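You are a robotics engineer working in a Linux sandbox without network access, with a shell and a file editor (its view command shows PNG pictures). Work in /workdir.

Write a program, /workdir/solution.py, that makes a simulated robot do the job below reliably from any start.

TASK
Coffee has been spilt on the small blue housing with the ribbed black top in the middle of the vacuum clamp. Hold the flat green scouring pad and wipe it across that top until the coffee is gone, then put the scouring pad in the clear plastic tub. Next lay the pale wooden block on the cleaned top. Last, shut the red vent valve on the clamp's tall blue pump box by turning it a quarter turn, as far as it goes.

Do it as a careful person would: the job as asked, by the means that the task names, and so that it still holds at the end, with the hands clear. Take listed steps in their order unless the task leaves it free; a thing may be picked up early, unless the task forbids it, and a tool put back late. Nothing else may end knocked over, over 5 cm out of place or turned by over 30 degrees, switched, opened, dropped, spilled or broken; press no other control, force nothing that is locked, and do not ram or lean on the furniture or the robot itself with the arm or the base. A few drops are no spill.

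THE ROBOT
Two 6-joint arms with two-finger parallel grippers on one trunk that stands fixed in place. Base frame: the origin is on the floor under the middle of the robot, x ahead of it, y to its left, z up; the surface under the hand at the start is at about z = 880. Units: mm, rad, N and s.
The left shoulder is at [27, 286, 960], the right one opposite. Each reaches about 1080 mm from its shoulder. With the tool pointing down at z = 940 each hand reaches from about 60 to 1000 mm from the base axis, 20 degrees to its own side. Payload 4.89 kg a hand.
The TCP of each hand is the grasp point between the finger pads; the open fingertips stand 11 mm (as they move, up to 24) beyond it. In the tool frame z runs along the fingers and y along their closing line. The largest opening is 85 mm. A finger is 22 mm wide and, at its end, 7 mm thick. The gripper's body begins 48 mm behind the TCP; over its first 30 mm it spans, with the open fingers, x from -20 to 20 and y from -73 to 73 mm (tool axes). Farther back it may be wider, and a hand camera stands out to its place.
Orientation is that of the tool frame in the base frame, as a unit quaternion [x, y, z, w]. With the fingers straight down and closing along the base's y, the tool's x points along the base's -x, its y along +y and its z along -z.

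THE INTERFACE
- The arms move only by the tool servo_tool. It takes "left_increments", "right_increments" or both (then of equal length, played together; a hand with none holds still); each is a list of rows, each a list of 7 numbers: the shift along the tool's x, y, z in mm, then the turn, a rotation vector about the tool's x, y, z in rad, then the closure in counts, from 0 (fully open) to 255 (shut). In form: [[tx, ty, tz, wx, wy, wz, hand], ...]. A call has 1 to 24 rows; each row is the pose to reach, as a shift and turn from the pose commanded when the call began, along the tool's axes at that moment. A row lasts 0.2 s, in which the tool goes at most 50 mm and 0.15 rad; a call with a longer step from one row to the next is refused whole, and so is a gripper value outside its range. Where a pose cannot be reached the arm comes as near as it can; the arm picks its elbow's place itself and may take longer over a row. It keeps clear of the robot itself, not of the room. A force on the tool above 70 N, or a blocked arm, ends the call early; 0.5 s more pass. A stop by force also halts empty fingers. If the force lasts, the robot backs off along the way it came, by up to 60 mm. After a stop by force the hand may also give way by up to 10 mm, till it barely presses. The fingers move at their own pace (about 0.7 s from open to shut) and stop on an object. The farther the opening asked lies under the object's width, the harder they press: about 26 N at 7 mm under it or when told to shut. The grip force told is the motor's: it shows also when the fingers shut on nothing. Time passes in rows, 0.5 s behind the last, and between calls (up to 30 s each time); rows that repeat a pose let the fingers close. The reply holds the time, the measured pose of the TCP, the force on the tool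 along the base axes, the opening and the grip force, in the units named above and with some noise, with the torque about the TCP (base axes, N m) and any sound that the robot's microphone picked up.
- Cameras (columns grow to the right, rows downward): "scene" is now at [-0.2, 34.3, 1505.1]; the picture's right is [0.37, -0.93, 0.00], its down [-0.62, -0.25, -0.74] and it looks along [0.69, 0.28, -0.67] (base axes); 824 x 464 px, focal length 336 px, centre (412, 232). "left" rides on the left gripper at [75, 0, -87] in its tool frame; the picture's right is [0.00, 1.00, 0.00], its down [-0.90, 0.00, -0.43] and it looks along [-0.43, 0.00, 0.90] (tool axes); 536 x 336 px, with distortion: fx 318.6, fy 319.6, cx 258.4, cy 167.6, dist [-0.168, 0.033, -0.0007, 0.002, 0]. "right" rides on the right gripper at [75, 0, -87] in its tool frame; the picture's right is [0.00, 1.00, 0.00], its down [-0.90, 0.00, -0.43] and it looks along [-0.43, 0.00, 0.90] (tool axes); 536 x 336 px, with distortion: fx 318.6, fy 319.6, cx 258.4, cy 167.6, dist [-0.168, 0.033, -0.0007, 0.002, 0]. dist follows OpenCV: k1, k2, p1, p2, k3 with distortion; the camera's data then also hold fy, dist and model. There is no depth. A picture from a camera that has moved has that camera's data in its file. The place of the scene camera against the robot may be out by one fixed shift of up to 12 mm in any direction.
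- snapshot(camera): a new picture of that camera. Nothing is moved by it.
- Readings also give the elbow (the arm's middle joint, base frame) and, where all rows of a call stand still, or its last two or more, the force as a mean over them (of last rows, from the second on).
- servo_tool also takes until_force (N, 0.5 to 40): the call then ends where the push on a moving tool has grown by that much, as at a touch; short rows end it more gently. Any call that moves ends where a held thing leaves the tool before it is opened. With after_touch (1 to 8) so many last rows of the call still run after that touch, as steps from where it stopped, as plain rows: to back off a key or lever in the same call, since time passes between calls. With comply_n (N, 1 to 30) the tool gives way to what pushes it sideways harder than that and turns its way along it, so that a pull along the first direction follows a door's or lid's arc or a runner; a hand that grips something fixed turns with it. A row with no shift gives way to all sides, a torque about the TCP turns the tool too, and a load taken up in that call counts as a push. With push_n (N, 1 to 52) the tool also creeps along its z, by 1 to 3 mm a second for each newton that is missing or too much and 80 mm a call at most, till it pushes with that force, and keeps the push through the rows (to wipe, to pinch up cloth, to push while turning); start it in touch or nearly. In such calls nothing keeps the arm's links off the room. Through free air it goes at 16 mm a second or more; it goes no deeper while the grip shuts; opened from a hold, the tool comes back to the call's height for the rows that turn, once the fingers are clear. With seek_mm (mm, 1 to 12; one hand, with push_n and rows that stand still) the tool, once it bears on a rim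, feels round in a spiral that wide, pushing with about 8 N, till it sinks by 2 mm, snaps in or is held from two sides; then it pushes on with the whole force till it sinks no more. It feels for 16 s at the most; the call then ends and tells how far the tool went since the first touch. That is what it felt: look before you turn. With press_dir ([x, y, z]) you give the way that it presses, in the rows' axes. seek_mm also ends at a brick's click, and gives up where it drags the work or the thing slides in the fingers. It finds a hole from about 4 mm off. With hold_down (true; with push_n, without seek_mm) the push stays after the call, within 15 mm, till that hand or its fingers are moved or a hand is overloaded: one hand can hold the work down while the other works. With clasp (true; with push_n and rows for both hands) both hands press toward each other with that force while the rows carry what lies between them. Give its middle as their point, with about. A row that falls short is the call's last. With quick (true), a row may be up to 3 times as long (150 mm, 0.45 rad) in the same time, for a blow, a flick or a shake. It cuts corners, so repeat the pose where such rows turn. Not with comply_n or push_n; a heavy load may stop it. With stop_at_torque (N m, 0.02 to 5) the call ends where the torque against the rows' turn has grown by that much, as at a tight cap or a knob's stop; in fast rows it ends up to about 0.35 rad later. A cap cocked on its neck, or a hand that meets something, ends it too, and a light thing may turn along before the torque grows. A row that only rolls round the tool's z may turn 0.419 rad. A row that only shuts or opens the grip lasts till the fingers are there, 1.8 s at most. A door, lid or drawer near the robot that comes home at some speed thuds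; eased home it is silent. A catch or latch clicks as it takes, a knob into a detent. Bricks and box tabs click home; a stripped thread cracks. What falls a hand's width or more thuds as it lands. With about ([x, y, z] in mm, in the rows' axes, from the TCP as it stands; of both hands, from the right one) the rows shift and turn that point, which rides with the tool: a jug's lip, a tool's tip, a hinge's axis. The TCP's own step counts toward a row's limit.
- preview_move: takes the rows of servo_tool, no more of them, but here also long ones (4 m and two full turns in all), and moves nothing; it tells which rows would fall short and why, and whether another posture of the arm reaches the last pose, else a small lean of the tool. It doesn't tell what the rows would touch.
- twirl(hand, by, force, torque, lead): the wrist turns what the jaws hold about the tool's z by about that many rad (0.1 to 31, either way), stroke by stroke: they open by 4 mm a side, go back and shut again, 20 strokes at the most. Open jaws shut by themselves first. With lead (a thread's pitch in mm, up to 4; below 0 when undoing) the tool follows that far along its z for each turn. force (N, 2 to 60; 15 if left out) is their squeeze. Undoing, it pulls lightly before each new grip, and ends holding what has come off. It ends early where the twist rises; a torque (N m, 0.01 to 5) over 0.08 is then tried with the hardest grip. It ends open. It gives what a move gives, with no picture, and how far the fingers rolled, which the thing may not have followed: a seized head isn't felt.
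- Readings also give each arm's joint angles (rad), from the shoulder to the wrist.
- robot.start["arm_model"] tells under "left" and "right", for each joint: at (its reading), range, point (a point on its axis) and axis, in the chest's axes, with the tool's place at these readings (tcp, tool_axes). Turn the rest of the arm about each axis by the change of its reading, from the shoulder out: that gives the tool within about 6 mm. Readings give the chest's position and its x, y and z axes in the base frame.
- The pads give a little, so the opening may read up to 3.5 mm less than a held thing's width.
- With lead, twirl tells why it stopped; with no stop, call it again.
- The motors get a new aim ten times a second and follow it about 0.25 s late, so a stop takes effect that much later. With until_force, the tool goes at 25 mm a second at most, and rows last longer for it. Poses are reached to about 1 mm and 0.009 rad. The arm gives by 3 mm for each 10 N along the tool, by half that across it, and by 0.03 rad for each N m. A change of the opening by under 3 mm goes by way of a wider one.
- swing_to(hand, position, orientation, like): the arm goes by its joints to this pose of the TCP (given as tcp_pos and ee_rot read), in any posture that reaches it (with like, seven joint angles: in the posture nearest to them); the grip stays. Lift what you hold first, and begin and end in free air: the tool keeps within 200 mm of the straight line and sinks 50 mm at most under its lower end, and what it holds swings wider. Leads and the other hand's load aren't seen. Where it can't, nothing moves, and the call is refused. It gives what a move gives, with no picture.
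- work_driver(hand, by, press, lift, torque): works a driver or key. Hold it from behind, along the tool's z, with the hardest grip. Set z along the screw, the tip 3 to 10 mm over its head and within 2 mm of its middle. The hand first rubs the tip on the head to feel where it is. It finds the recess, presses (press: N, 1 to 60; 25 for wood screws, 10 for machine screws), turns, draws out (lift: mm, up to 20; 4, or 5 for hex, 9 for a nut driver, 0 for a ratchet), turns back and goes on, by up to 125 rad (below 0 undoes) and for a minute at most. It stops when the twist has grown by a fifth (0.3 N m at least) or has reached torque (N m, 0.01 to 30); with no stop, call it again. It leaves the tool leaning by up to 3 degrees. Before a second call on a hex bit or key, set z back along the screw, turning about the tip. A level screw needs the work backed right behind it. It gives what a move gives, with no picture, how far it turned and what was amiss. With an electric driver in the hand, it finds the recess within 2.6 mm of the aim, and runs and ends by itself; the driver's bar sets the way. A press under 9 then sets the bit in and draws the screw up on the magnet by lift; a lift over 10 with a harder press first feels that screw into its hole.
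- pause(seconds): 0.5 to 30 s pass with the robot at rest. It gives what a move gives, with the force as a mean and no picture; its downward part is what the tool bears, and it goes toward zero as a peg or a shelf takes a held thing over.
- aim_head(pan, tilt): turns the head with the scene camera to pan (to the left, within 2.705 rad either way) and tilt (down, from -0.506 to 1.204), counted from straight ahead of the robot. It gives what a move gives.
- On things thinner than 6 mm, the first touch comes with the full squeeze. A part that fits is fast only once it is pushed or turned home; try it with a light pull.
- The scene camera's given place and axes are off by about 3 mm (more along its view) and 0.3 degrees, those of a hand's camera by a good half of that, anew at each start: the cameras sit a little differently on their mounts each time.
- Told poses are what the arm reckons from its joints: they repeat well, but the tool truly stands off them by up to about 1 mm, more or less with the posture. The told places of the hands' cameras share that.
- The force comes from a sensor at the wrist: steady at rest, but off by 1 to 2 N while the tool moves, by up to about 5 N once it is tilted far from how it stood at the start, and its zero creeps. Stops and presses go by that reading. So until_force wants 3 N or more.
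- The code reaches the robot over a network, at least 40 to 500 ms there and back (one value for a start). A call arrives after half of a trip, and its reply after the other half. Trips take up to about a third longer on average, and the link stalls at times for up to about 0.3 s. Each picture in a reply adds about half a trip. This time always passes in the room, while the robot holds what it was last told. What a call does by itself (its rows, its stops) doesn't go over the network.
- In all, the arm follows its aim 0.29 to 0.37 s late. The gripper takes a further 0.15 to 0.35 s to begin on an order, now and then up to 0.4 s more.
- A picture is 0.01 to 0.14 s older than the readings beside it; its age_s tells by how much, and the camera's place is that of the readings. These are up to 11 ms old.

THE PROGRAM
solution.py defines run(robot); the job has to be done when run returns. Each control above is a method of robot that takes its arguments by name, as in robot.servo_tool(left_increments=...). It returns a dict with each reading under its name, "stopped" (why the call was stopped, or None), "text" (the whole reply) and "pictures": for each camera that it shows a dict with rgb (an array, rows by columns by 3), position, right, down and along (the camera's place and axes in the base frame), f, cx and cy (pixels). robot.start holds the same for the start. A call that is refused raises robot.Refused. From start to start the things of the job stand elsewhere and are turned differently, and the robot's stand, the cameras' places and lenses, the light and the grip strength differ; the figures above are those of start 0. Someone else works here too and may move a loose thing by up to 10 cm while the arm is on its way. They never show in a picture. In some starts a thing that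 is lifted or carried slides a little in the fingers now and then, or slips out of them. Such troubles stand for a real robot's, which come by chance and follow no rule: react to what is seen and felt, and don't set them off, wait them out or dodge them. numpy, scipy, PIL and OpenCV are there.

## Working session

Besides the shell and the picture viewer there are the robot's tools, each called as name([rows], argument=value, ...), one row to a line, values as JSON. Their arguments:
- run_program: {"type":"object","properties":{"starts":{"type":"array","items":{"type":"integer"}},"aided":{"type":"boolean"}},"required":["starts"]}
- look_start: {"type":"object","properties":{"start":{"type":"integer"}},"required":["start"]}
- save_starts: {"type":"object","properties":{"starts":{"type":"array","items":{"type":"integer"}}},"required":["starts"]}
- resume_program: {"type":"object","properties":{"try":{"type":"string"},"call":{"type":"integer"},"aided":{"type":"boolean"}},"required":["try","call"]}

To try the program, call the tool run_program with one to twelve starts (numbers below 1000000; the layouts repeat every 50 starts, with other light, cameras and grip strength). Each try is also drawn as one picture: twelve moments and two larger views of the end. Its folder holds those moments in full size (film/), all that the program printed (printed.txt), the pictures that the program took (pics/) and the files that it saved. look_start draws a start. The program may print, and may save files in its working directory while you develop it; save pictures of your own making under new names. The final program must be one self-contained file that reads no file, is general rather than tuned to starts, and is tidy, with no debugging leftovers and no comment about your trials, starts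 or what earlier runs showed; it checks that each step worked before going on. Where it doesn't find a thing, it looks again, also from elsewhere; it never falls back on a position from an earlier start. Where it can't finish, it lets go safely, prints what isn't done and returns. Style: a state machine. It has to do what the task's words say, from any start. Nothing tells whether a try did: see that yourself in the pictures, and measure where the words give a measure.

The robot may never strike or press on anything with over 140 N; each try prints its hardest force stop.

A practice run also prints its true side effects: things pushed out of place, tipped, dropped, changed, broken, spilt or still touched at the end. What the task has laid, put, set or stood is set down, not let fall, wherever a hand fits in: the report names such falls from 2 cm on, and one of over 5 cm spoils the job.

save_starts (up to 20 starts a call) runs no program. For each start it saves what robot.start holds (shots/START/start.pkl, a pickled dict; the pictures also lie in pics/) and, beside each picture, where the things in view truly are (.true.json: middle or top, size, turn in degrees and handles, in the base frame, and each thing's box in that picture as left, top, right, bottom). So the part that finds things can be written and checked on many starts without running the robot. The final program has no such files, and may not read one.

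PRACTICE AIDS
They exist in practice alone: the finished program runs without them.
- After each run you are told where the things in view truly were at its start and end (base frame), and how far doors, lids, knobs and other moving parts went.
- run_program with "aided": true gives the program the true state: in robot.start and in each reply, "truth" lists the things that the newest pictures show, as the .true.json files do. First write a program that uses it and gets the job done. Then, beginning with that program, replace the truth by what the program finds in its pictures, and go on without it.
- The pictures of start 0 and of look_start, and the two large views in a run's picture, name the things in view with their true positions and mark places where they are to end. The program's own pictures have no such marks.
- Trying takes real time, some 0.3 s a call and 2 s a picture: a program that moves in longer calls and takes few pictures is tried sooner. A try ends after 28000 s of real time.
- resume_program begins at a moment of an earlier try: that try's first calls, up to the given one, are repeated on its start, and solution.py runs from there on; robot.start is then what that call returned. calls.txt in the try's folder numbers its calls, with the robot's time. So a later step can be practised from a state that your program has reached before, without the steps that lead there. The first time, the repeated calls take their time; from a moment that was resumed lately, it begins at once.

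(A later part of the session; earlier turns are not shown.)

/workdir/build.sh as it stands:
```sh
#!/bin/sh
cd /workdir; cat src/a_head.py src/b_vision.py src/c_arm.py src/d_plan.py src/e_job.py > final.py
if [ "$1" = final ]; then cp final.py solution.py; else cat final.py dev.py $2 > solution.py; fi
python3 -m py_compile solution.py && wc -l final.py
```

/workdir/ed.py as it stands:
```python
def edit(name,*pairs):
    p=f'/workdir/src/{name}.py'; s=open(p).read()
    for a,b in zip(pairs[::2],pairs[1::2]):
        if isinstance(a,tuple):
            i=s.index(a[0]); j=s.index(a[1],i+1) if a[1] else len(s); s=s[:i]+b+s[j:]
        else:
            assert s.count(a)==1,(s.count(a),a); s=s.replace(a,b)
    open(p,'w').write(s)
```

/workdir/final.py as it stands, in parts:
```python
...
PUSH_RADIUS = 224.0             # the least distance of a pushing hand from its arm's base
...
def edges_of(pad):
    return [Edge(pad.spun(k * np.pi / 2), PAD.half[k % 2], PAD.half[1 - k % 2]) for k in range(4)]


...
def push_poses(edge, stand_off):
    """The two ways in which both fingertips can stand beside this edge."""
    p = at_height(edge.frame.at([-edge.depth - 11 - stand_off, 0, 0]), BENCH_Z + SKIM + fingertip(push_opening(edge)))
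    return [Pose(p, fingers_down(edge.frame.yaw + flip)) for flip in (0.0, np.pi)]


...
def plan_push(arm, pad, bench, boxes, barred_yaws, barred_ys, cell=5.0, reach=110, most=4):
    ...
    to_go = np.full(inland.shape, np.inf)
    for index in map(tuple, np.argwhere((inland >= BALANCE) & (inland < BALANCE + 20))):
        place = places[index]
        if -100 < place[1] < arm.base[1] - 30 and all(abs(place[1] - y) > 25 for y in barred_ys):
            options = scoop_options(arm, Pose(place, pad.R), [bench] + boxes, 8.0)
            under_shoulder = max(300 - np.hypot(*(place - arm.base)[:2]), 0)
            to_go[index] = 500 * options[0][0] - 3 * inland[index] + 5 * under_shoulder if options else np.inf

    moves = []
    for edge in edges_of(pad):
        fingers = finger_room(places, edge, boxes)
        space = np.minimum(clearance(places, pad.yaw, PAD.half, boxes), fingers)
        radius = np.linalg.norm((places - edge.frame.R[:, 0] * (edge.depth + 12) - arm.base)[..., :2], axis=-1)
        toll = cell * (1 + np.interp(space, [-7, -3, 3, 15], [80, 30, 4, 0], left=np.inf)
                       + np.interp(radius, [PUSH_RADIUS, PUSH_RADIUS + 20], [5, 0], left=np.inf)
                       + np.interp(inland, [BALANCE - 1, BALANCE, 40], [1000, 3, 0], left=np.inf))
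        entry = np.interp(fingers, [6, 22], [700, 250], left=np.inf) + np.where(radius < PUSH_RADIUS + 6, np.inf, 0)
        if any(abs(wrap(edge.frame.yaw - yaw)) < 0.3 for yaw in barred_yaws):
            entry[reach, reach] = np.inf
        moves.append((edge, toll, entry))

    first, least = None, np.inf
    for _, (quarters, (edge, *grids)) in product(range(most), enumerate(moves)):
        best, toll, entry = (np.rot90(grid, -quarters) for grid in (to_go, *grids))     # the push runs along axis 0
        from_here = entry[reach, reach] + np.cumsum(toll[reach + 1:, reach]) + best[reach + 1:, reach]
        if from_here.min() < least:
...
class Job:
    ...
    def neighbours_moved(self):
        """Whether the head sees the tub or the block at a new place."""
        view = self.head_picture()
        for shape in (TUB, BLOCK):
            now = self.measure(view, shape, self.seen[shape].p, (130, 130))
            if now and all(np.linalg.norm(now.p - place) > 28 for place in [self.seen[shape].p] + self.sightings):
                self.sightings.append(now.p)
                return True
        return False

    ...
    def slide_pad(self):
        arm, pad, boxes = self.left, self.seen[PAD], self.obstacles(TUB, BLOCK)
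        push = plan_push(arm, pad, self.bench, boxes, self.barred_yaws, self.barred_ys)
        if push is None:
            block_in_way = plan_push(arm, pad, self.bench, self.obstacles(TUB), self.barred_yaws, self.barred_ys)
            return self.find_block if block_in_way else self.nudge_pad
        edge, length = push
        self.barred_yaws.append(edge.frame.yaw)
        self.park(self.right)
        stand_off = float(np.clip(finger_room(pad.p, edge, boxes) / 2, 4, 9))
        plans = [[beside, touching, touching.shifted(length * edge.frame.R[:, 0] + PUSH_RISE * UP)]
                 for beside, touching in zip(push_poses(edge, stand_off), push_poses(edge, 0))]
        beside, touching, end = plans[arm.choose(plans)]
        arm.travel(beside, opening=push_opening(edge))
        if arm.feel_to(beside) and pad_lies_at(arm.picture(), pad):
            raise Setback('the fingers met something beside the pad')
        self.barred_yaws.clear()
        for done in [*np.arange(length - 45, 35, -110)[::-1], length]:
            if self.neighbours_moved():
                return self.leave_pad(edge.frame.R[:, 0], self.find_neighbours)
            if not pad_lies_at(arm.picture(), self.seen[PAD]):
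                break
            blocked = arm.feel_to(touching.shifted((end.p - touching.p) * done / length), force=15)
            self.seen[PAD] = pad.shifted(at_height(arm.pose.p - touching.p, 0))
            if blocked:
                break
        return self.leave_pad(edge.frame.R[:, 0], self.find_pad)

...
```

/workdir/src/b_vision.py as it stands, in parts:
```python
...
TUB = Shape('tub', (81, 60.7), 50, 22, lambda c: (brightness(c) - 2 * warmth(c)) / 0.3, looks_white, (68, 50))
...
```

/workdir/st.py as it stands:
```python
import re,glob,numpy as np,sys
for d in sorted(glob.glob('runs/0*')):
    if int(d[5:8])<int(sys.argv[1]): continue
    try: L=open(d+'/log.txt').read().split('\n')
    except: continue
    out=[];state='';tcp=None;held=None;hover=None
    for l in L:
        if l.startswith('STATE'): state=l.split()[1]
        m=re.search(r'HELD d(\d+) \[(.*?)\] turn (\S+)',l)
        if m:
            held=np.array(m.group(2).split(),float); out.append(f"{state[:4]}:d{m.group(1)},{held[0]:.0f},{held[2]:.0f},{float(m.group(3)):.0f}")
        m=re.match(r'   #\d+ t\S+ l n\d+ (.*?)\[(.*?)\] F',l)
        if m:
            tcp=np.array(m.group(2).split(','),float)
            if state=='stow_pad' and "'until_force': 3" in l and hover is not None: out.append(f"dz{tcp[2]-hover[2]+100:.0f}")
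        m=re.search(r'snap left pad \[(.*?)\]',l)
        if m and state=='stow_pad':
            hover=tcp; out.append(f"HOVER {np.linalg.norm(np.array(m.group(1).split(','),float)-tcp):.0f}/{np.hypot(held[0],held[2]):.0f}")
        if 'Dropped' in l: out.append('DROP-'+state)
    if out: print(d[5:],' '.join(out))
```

run_program(starts=[12,4,6,23], aided=true)

```text
start 12: the program ran to its end; ended at 402 s after 180 calls; force stops 0; side effects: none; picture: runs/022_start12/film.png
truly, at the start (base frame, mm): scouring pad middle [391.0, 111.0, 885.0], turned -103.0 degrees; plastic drip tub middle [426.0, 315.0, 905.0], turned -159.0 degrees; pine offcut middle [790.0, -76.0, 898.0], turned -5.0 degrees; vacuum clamp pod top [458.0, -260.0, 965.0], turned -90.0 degrees; vacuum clamp vent valve middle [723.0, -310.0, 1061.0], turned to 90.0 degrees (shut 0.0, open 90.0); vacuum clamp switch middle [283.0, -180.0, 916.0], slid to 0.0 (shut 0.0, open 14.0)
truly, at the end (base frame, mm): scouring pad middle [418.0, 311.0, 912.0], turned 25.0 degrees; plastic drip tub middle [425.0, 318.0, 905.0], turned -158.0 degrees; pine offcut middle [458.0, -260.0, 983.0], turned 0.0 degrees; vacuum clamp pod top [458.0, -260.0, 965.0], turned -90.0 degrees; vacuum clamp vent valve middle [723.0, -310.0, 1061.0], turned to 0.1 degrees (shut 0.0, open 90.0); cabinet hinge arm middle [712.0, 350.0, 904.0], turned to -0.0 degrees (shut 0.0, open 100.0); bare fibreboard door middle [458.0, -774.0, 925.0], turned -88.0 degrees; cabinet hinge arm middle [712.0, 249.0, 904.0], turned to -0.0 degrees (shut 0.0, open 100.0)
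truly, parts that move: vacuum clamp vent valve turns from 0 (shut) to 90 (open) degrees: 90 at the start, -0 to 90 on the way, 0.1 at the end; vacuum clamp switch slides from 0 (shut) to 14 (open) mm: 0 at the start, 0 to 0 on the way, 0 at the end; cabinet hinge arm turns from 0 (shut) to 100 (open) degrees: -0 at the start, -0 to -0 on the way, -0 at the end; cabinet hinge arm turns from 0 (shut) to 100 (open) degrees: -0 at the start, -0 to -0 on the way, -0 at the end; cabinet hinge arm turns from 0 (shut) to 100 (open) degrees: -0 at the start, -0 to -0 on the way, -0 at the end; cabinet hinge arm turns from 0 (shut) to 100 (open) degrees: -0 at the start, -0 to -0 on the way, -0 at the end; cabinet hinge arm turns from 0 (shut) to 100 (open) degrees: -0 at the start, -0 to -0 on the way, -0 at the end; cabinet hinge arm turns from 0 (shut) to 100 (open) degrees: -0 at the start, -0 to -0 on the way, -0 at the end
stow_pad: it slipped out of the left hand
The job is done.

start 4: the program ran to its end; ended at 288 s after 154 calls; force stops 0; side effects: none; picture: runs/022_start4/film.png
truly, at the start (base frame, mm): scouring pad middle [320.0, 163.0, 885.0], turned 90.0 degrees; plastic drip tub middle [572.0, 186.0, 905.0], turned 155.0 degrees; pine offcut middle [417.0, 50.0, 898.0], turned 87.0 degrees; vacuum clamp pod top [508.0, -260.0, 965.0], turned -90.0 degrees; vacuum clamp vent valve middle [773.0, -310.0, 1061.0], turned to 90.0 degrees (shut 0.0, open 90.0); vacuum clamp switch middle [333.0, -180.0, 916.0], slid to 0.0 (shut 0.0, open 14.0)
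truly, at the end (base frame, mm): scouring pad middle [566.0, 191.0, 912.0], turned 160.0 degrees; plastic drip tub middle [574.0, 191.0, 905.0], turned 157.0 degrees; pine offcut middle [510.0, -260.0, 983.0], turned 180.0 degrees; vacuum clamp pod top [508.0, -260.0, 965.0], turned -90.0 degrees; vacuum clamp vent valve middle [773.0, -310.0, 1061.0], turned to -0.0 degrees (shut 0.0, open 90.0)
truly, parts that move: vacuum clamp vent valve turns from 0 (shut) to 90 (open) degrees: 90 at the start, -0 to 90 on the way, -0 at the end; vacuum clamp switch slides from 0 (shut) to 14 (open) mm: 0 at the start, 0 to 0 on the way, 0 at the end; cabinet hinge arm turns from 0 (shut) to 100 (open) degrees: -0 at the start, -0 to -0 on the way, -0 at the end; cabinet hinge arm turns from 0 (shut) to 100 (open) degrees: -0 at the start, -0 to -0 on the way, -0 at the end; cabinet hinge arm turns from 0 (shut) to 100 (open) degrees: -0 at the start, -0 to -0 on the way, -0 at the end; cabinet hinge arm turns from 0 (shut) to 100 (open) degrees: -0 at the start, -0 to -0 on the way, -0 at the end; cabinet hinge arm turns from 0 (shut) to 100 (open) degrees: -0 at the start, -0 to -0 on the way, -0 at the end; cabinet hinge arm turns from 0 (shut) to 100 (open) degrees: -0 at the start, -0 to -0 on the way, -0 at the end
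The job is done.

start 6: the program ran to its end; ended at 354 s after 158 calls; force stops 0; side effects: none; picture: runs/022_start6/film.png
truly, at the start (base frame, mm): scouring pad middle [318.0, 317.0, 885.0], turned -63.0 degrees; plastic drip tub middle [543.0, 349.0, 905.0], turned 180.0 degrees; pine offcut middle [516.0, 96.0, 898.0], turned 143.0 degrees; vacuum clamp pod top [458.0, -160.0, 965.0], turned -90.0 degrees; vacuum clamp vent valve middle [723.0, -210.0, 1061.0], turned to 90.0 degrees (shut 0.0, open 90.0); vacuum clamp switch middle [283.0, -80.0, 916.0], slid to 0.0 (shut 0.0, open 14.0); cabinet hinge arm middle [711.0, 350.0, 904.0], turned to -0.0 degrees (shut 0.0, open 100.0); cabinet hinge middle [711.0, 385.0, 891.0], turned -90.0 degrees; cabinet hinge arm middle [712.0, 450.0, 904.0], turned to -0.0 degrees (shut 0.0, open 100.0); cabinet hinge arm middle [783.0, 351.0, 904.0], turned to -0.0 degrees (shut 0.0, open 100.0)
truly, at the end (base frame, mm): scouring pad middle [535.0, 349.0, 912.0], turned 3.0 degrees; plastic drip tub middle [543.0, 352.0, 905.0], turned -179.0 degrees; pine offcut middle [457.0, -162.0, 983.0], turned 180.0 degrees; vacuum clamp pod top [458.0, -160.0, 965.0], turned -90.0 degrees; vacuum clamp vent valve middle [723.0, -210.0, 1061.0], turned to -0.0 degrees (shut 0.0, open 90.0); bare fibreboard door middle [458.0, -674.0, 925.0], turned -88.0 degrees; bare fibreboard door middle [458.0, -672.0, 907.0], turned -89.0 degrees; bare fibreboard door middle [458.0, -670.0, 889.0], turned -90.0 degrees; cabinet hinge arm middle [711.0, 350.0, 904.0], turned to -0.0 degrees (shut 0.0, open 100.0)
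truly, parts that move: vacuum clamp vent valve turns from 0 (shut) to 90 (open) degrees: 90 at the start, -0 to 90 on the way, -0 at the end; vacuum clamp switch slides from 0 (shut) to 14 (open) mm: 0 at the start, 0 to 0 on the way, 0 at the end; cabinet hinge arm turns from 0 (shut) to 100 (open) degrees: -0 at the start, -0 to -0 on the way, -0 at the end; cabinet hinge arm turns from 0 (shut) to 100 (open) degrees: -0 at the start, -0 to -0 on the way, -0 at the end; cabinet hinge arm turns from 0 (shut) to 100 (open) degrees: -0 at the start, -0 to -0 on the way, -0 at the end; cabinet hinge arm turns from 0 (shut) to 100 (open) degrees: -0 at the start, -0 to -0 on the way, -0 at the end; cabinet hinge arm turns from 0 (shut) to 100 (open) degrees: -0 at the start, -0 to -0 on the way, -0 at the end; cabinet hinge arm turns from 0 (shut) to 100 (open) degrees: -0 at the start, -0 to -0 on the way, -0 at the end
The job is done.

start 23: the program ran to its end; ended at 515 s after 258 calls; force stops 0; side effects: none; picture: runs/022_start23/film.png
truly, at the start (base frame, mm): scouring pad middle [347.0, 408.0, 885.0], turned 96.0 degrees; plastic drip tub middle [545.0, 523.0, 905.0], turned 2.0 degrees; pine offcut middle [412.0, 181.0, 898.0], turned 77.0 degrees; vacuum clamp pod top [458.0, -210.0, 965.0], turned -90.0 degrees; vacuum clamp vent valve middle [723.0, -260.0, 1061.0], turned to 90.0 degrees (shut 0.0, open 90.0); vacuum clamp switch middle [283.0, -130.0, 916.0], slid to 0.0 (shut 0.0, open 14.0)
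truly, at the end (base frame, mm): scouring pad middle [542.0, 528.0, 907.0], turned -177.0 degrees; plastic drip tub middle [545.0, 528.0, 905.0], turned 3.0 degrees; pine offcut middle [457.0, -210.0, 983.0], turned 0.0 degrees; vacuum clamp pod top [458.0, -210.0, 965.0], turned -90.0 degrees; vacuum clamp vent valve middle [723.0, -260.0, 1061.0], turned to -0.0 degrees (shut 0.0, open 90.0); bare fibreboard door middle [458.0, -724.0, 925.0], turned -88.0 degrees; bare fibreboard door middle [458.0, -722.0, 907.0], turned -89.0 degrees; cabinet hinge arm middle [711.0, 300.0, 904.0], turned to -0.0 degrees (shut 0.0, open 100.0); bare fibreboard door middle [458.0, -720.0, 889.0], turned -90.0 degrees; cabinet hinge arm middle [712.0, 400.0, 904.0], turned to -0.0 degrees (shut 0.0, open 100.0)
truly, parts that move: vacuum clamp vent valve turns from 0 (shut) to 90 (open) degrees: 90 at the start, -0 to 90 on the way, -0 at the end; vacuum clamp switch slides from 0 (shut) to 14 (open) mm: 0 at the start, 0 to 0 on the way, 0 at the end; cabinet hinge arm turns from 0 (shut) to 100 (open) degrees: -0 at the start, -0 to -0 on the way, -0 at the end; cabinet hinge arm turns from 0 (shut) to 100 (open) degrees: -0 at the start, -0 to -0 on the way, -0 at the end; cabinet hinge arm turns from 0 (shut) to 100 (open) degrees: -0 at the start, -0 to -0 on the way, -0 at the end; cabinet hinge arm turns from 0 (shut) to 100 (open) degrees: -0 at the start, -0 to -0 on the way, -0 at the end; cabinet hinge arm turns from 0 (shut) to 100 (open) degrees: -0 at the start, -0 to -0 on the way, -0 at the end; cabinet hinge arm turns from 0 (shut) to 100 (open) degrees: -0 at the start, -0 to -0 on the way, -0 at the end
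The job is done.
```

```bash
cd /workdir && python3 st.py 22 && cat > ss.sh <<'E'
#!/bin/sh
# states only
for d in runs/$1_*; do echo "$(basename $d): $(grep -E '^STATE|^SETBACK|pad_lies_at False|PREVIEW|Error' $d/log.txt | sed -E 's/^STATE ([a-z_]+).*/\1/; s/^SETBACK (.*)/[[\1]]/; s/.*PREVIEW.*/(prev)/; s/ +pad_lies_at False/(moved)/' | tr '\n' ' ' | sed -E 's/survey map_bench //; s/find_pad slide_pad/S/g; s/find_pad take_pad/T/g; s/wipe check_top/W/g; s/stow_pad check_tub/TUB/g; s/find_block take_block lay_block/B/g; s/turn_valve check_valve/V/g; s/find_neighbours/nb/g')"; done
E
chmod +x ss.sh; ./ss.sh 022
```

```text
022_start12 take:d50,0,28,0 wipe:d50,2,39,0 chec:d50,2,39,1 DROP-stow_pad take:d50,0,28,-0 HOVER 40/28 dz3 stow:d50,1,33,0
022_start23 take:d50,0,29,-0 wipe:d50,-1,36,0 chec:d50,-1,36,0 HOVER 34/36 dz-4 stow:d50,-1,28,1
022_start4 take:d50,0,29,-0 wipe:d50,-0,43,1 regr:d50,-0,28,1 wipe:d50,-0,31,2 chec:d50,1,35,1 HOVER 35/35 dz-5 stow:d50,1,29,1
022_start6 take:d50,-1,28,-0 wipe:d50,-0,35,-0 chec:d50,-0,36,-1 HOVER 34/36 dz-6 stow:d50,1,28,-0
022_start12: S S T W stow_pad [[Dropped it slipped out of the left hand]] nb S S S T TUB B check_block V clear_hands 
022_start23: S S S nb S S S S S S S S nb S S S S T W TUB B check_block V clear_hands 
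022_start4: S nb S S S T wipe regrip_pad W TUB B check_block V clear_hands 
022_start6: S S S nb S nb S T W TUB B check_block V clear_hands 
```

View /workdir/runs/022_start23/film.png

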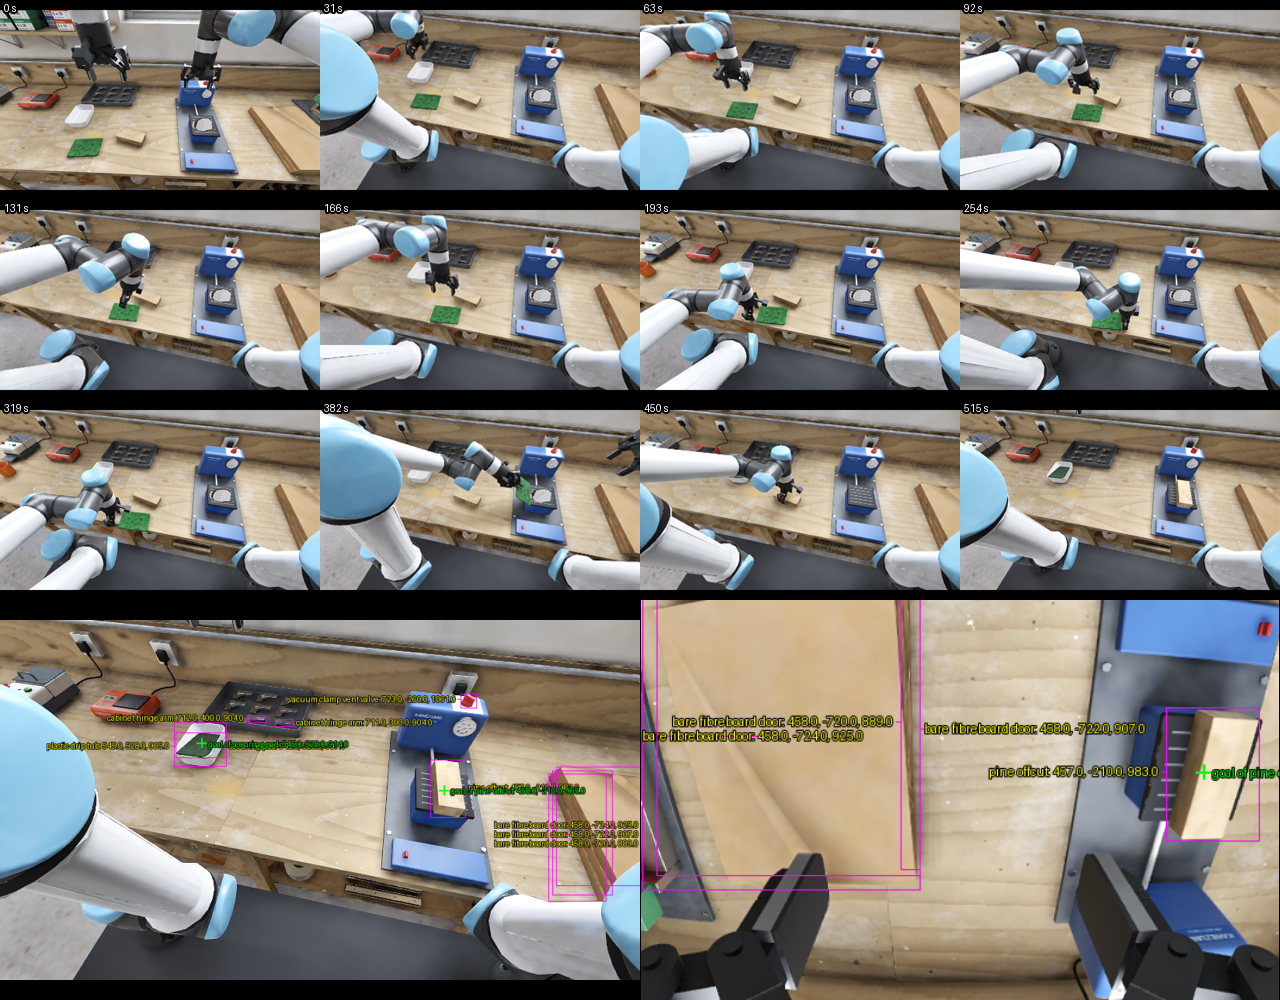

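```bash
cd /workdir && for s in 4 6 23 12; do awk '/^STATE/{s=$2} s=="slide_pad" && /locate/ && !/None/' runs/022_start$s/log.txt | sed -E 's/ +/ /g; s/ locate (.).*(q[0-9.]+) ERR/\1 \2/' | tr '\n' ' '; echo; done; grep -E "plan_push|loose_pad" runs/022_start23/log.txt | sed -E 's/tilt.*//' | tr -s ' ' | tr '\n' ' '; echo;  grep -E "plan_push|loose_pad" runs/022_start6/log.txt | sed -E 's/tilt.*//' | tr -s ' '| tr '\n' ' '
```

```text
b q0.71 [-115.4 -98.6 0. ] b q0.75 [-115.4 -98.7 0. ] t q0.82 [ 7.3 -5.2 0. ] b q0.84 [ 6.9 -5.9 0. ] t q1.00 [ 6.8 -5. 0. ] b q0.86 [ 7.2 -5.9 0. ] t q1.00 [ 6.8 -5. 0. ] b q0.86 [ 6.9 -5.7 0. ] 
t q1.00 [-7. -6.3 0. ] b q0.95 [-7.3 -6.6 0. ] t q1.00 [-6.9 -6.1 0. ] b q0.97 [-7.2 -6.3 0. ] b q0.97 [-7.4 -6.4 0. ] t q0.70 [69.8 91.9 0. ] t q0.65 [102.5 97.2 0. ] b q1.00 [-7.3 -6.5 0. ] 
b q0.90 [-4.4 -4.5 0. ] t q1.00 [-2.5 -4. 0. ] b q0.92 [-4.3 -4.3 0. ] t q0.88 [-1.9 -3.8 0. ] b q0.89 [-4.4 -4. 0. ] t q0.68 [123.1 -54.6 0. ] t q0.72 [-1.2 -4. 0. ] b q0.88 [-4.3 -3.9 0. ] t q0.71 [126.5 -48.4 0. ] b q0.90 [-4.3 -4.1 0. ] b q0.91 [-4.3 -4. 0. ] b q0.91 [-4.3 -4.1 0. ] b q0.71 [114.6 42.7 0. ] b q0.65 [108.5 43.7 10. ] t q0.73 [ 0.5 -3.6 0. ] b q0.92 [-4.3 -4.1 0. ] 
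t q1.00 [-6.9 2.6 0. ] b q1.00 [-7.3 6.2 0. ] b q1.00 [-7.2 6.1 0. ] b q1.00 [-7.2 6.3 0. ] t q0.93 [-7. 2.6 0. ] b q1.00 [-7.1 6.2 0. ] t q0.76 [-7.1 2.4 0. ] b q1.00 [-7.2 6.2 0. ] b q1.00 [-7.2 6.2 0. ] b q1.00 [-7.3 6.2 0. ] b q1.00 [-7.2 6.2 0. ] 
 loose_pad (347.9,408.7,887.6) 95.8   plan_push face -174 d50 shift 60.0  loose_pad (289.9,402.1,887.5) 95.6   plan_push face -84 d75 shift 140.0  loose_pad (304.4,263.3,887.9) 95.9   plan_push face -174 d50 shift 15.0  loose_pad (304.5,263.4,887.8) 95.9   plan_push face 96 d75 shift 15.0  loose_pad (303.7,279.0,887.9) 95.4   plan_push face -84 d75 shift 10.0  loose_pad (304.3,268.6,888.1) 95.2   plan_push face -175 d50 shift 15.0  loose_pad (290.8,266.9,887.6) 95.3   plan_push face -85 d75 shift 35.0  loose_pad (294.0,232.3,887.9) 95.6   plan_push face -84 d75 shift 5.0  loose_pad (294.5,227.9,887.9) 95.5   plan_push face -174 d50 shift 20.0  loose_pad (275.2,225.5,887.3) 95.5   plan_push face -84 d75 shift 80.0  loose_pad (283.4,145.7,887.5) 95.4   plan_push face 95 d75 shift 40.0  loose_pad (283.4,145.4,887.5) 95.4   plan_push face 95 d75 shift 65.0  loose_pad (277.9,210.2,887.7) 95.3   plan_push face -175 d50 shift 15.0  loose_pad (263.5,209.6,888.2) 95.1   plan_push face -85 d75 shift 70.0  loose_pad (269.7,140.3,887.8) 94.9   plan_push face -175 d50 shift 25.0  loose_pad (245.3,138.1,888.6) 94.7   loose_pad (542.7,528.1,902.9) -177.3  
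 loose_pad (319.1,316.2,888.3) 117.3   plan_push face 27 d50 shift 15.0  loose_pad (333.0,323.8,888.4) 117.4   plan_push face -63 d75 shift 65.0  loose_pad (364.2,265.5,888.0) 117.4   plan_push face -153 d50 shift 135.0  loose_pad (284.1,223.6,889.0) 117.6   plan_push face -153 d50 shift 45.0  loose_pad (284.2,223.9,889.1) 117.5   plan_push face -153 d50 shift 45.0  loose_pad (244.7,204.8,888.8) 117.2   loose_pad (536.3,348.5,913.0) -176.4  
```

```bash
cd /workdir && cat > /tmp/e.py <<'E'
import sys; sys.path.insert(0,'/workdir')
from ed import edit
edit('d_plan',
"        entry = np.interp(fingers, [6, 22], [700, 250], left=np.inf) + np.where(radius < PUSH_RADIUS + 6, np.inf, 0)\n",
"""        entry = np.interp(fingers - doubt, [5, 21], [700, 250], left=np.inf)
        entry[radius - doubt < PUSH_RADIUS + 5] = np.inf
""",
"    moves = []\n    for edge in edges_of(pad):\n        fingers",
"    moves, doubt = [], np.full(inland.shape, 4.0)     # a later push may begin a little off its planned place\n    doubt[reach, reach] = 0\n    for edge in edges_of(pad):\n        fingers")
edit('e_job',"self.seen[shape].p, (130, 130))","self.seen[shape].p, (130, 130), least=0.8)",
"push_poses(edge, 0))]","push_poses(edge, -1))]")
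E
python3 /tmp/e.py && ./build.sh dev && cat tp.py; nproc
```

```text
1432 final.py
import time,sys,pickle,os
os.environ['OMP_NUM_THREADS']='1'; os.environ['OPENBLAS_NUM_THREADS']='1'
exec(''.join(open(f'src/{n}.py').read() for n in ('a_head','b_vision','c_arm','d_plan')).replace('shifts[best] + way * stand_off))','shifts[best] + way * stand_off, shoved(edge, offset, steps)[best]@edge.frame.inverse()@pad))'))
from layouts import layout
class R: start=pickle.load(open('shots/0/start.pkl','rb'))
def world(s):
    T=layout(s%50%40)
    if 'vacuum clamp pod' in T: pod=np.array(T['vacuum clamp pod']['top'][:2])
    else: pod=np.array(T['vacuum clamp switch']['centre'][:2])+[175,-80]
    cell=Cell(R); cell.place_clamp(flat(at_height(pod,965))); arm=Arm(cell,'left'); xe=pod[0]-228
    g=lambda n,sh: flat(at_height(T[n]['centre'],sh.top),np.radians(T[n]['yaw']))
    pad=g('scouring pad',PAD); boxes=cell.clamp+[Box(g('plastic drip tub',TUB),TUB.half),Box(g('pine offcut',BLOCK),BLOCK.half)]
    return cell,arm,xe,pad,boxes,Box(flat([xe+500,0,880]),(500,1500))
def one(s):
    cell,arm,xe,pad,boxes,bench=world(s)
    rng=np.random.default_rng(s)
    while s>=50:
        q=flat(pad.p+level(rng.uniform(0,7))*rng.uniform(40,100),pad.yaw+rng.uniform(-.3,.3)) if s<100 else flat([cell.pod.p[0]+rng.uniform(-120,60),cell.pod.p[1]+rng.uniform(180,420),889],rng.uniform(0,3.14))
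        if clearance(q.p,q.yaw,PAD.half,boxes)>(10 if s<100 else 0) and q.p[0]>xe+50: pad=q; break
    line=f'{s} xe{xe:.0f} pad {pad.p[:2].round()} {np.degrees(wrap(pad.yaw,np.pi)):.0f}: '; t0=time.time()
    for k in range(10):
        o=scoop_options(arm,pad,[bench]+boxes,4)
        if o: line+=f" GRASP c{o[0][0]:.1f} d{o[0][1].depth} phi{np.degrees(o[0][1].frame.yaw):.0f} off{o[0][2]:.0f} at {pad.p[0]-xe:.0f},{pad.p[1]:.0f}"; break
        r=plan_push(arm,pad,bench,boxes,[],[])
        if r is None:
            n=[n for n in plan_nudges(pad,bench,boxes[0],boxes) if np.isfinite(arm.strain(n[2]))]
            if not n: line+='FAIL'; break
            n=min(n,key=lambda n:n[0]); line+=f' N(w{n[1]:.0f} {n[3][:2].round()} z{n[2].p[2]-fingertip(n[1]):.0f})'; pad=n[4]; continue
        e,sh=r[0],r[0].frame.R[:,0]*r[1]; rm=finger_room(pad.p,e,boxes)
        mc=min(min(clearance(pad.p+sh*t,pad.yaw,PAD.half,boxes),finger_room(pad.p+sh*t,e,boxes)) for t in np.linspace(0,1,30))
        line+=f' [{sh[0]:.0f},{sh[1]:.0f}'+(f' c{mc:.0f}]' if mc<5 else ']'); pad=pad.shifted(sh)
    return line+f' {time.time()-t0:.0f}s'
if __name__=='__main__':
    from multiprocessing import Pool
    A=list(map(int,sys.argv[1:]))
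    for l in Pool().map(one,range(*A) if len(A)==2 else A): print(l)
2
```

```bash
cd /workdir && sed -i 's/pad=pad.shifted(sh)$/pad=flat(pad.p+sh+at_height(rng.normal(0,0.8,2),0),pad.yaw+rng.normal(0,0.004))/; s/for k in range(10):/for k in range(16):/' tp.py && timeout 560 python3 tp.py 0 40 | awk '{n=gsub(/ \[-?[0-9]+,/,"&"); if(n>2||/FAIL|N\(/||!/GRASP/) print}'
```

```text
4 xe280 pad [320. 163.] -90:  [0,50] [-20,-0] [1,-90] GRASP c0.5 d50 phi0 off0 at 20,122 10s
6 xe230 pad [318. 317.] -63:  [18,9] [33,-67] [-125,-63] GRASP c0.4 d50 phi27 off0 at 15,199 11s
23 xe230 pad [347. 408.] -84:  N(w78 [-57.  -6.] z882) N(w68 [-4. 37.] z882) N(w68 [-4. 37.] z882) N(w68 [  4. -37.] z882) N(w68 [-4. 37.] z882) N(w68 [  4. -37.] z882) N(w68 [-4. 37.] z882) N(w68 [  4. -37.] z882) N(w68 [-4. 37.] z882) N(w68 [  4. -37.] z882) N(w68 [-4. 37.] z882) N(w68 [  4. -37.] z882) N(w68 [-4. 37.] z882) N(w68 [  4. -37.] z882) N(w68 [-4. 37.] z882) N(w68 [  4. -37.] z882) 59s
36 xe230 pad [409. 416.] 4:  [-100,-7] [19,-274] [-65,-5] GRASP c0.4 d75 phi4 off0 at 33,131 11s
```

```bash
cd /workdir && timeout 570 python3 tp.py 50 140 | awk '{n=gsub(/ \[-?[0-9]+,/,"&"); if(n>4||/FAIL|N\(/||!/GRASP/) print}' | cut -c1-330
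```

```text
83 xe330 pad [409.  87.] 52:  N(w0 [-23. -29.] z882) [20,-15] [-67,-88] GRASP c0.5 d50 phi-38 off-6 at 15,-41 11s
104 xe280 pad [541.  17.] 45:  N(w0 [ 54. -55.] z882) [240,48] [-75,372] [-417,-84] [26,-127] [-24,-5] GRASP c0.8 d75 phi11 off0 at 32,183 27s
108 xe330 pad [464.  75.] 64:  N(w0 [33. 69.] z882) N(w68 [16. 33.] z882) N(w0 [-69.  33.] z882) N(w0 [-76. -10.] z882) [-50,-7] GRASP c0.5 d50 phi8 off0 at 15,158 15s
113 xe230 pad [351.   6.] 26:  N(w0 [-34.  69.] z882) [-57,117] GRASP c0.7 d75 phi27 off0 at 31,187 7s
117 xe230 pad [496. -42.] -71:  N(w0 [73. 25.] z882) N(w78 [23. 29.] z882) N(w78 [23. 29.] z882) N(w78 [-23. -29.] z882) N(w78 [23. 29.] z882) N(w78 [-23. -29.] z882) N(w78 [23. 29.] z882) N(w78 [-23. -29.] z882) N(w78 [23. 29.] z882) N(w78 [-23. -29.] z882) N(w78 [23. 29.] z882) N(w78 [-23. -29.] z882) N(w78 [23. 29.] z882) N(w
120 xe230 pad [400.  67.] -79:  N(w0 [-76. -14.] z882) [-83,35] [27,65] [-51,21] GRASP c0.7 d75 phi67 off15 at 19,191 11s
123 xe230 pad [371.  12.] -34:  N(w0 [-64.  43.] z882) [-54,10] GRASP c0.5 d75 phi-10 off0 at 31,45 6s
```

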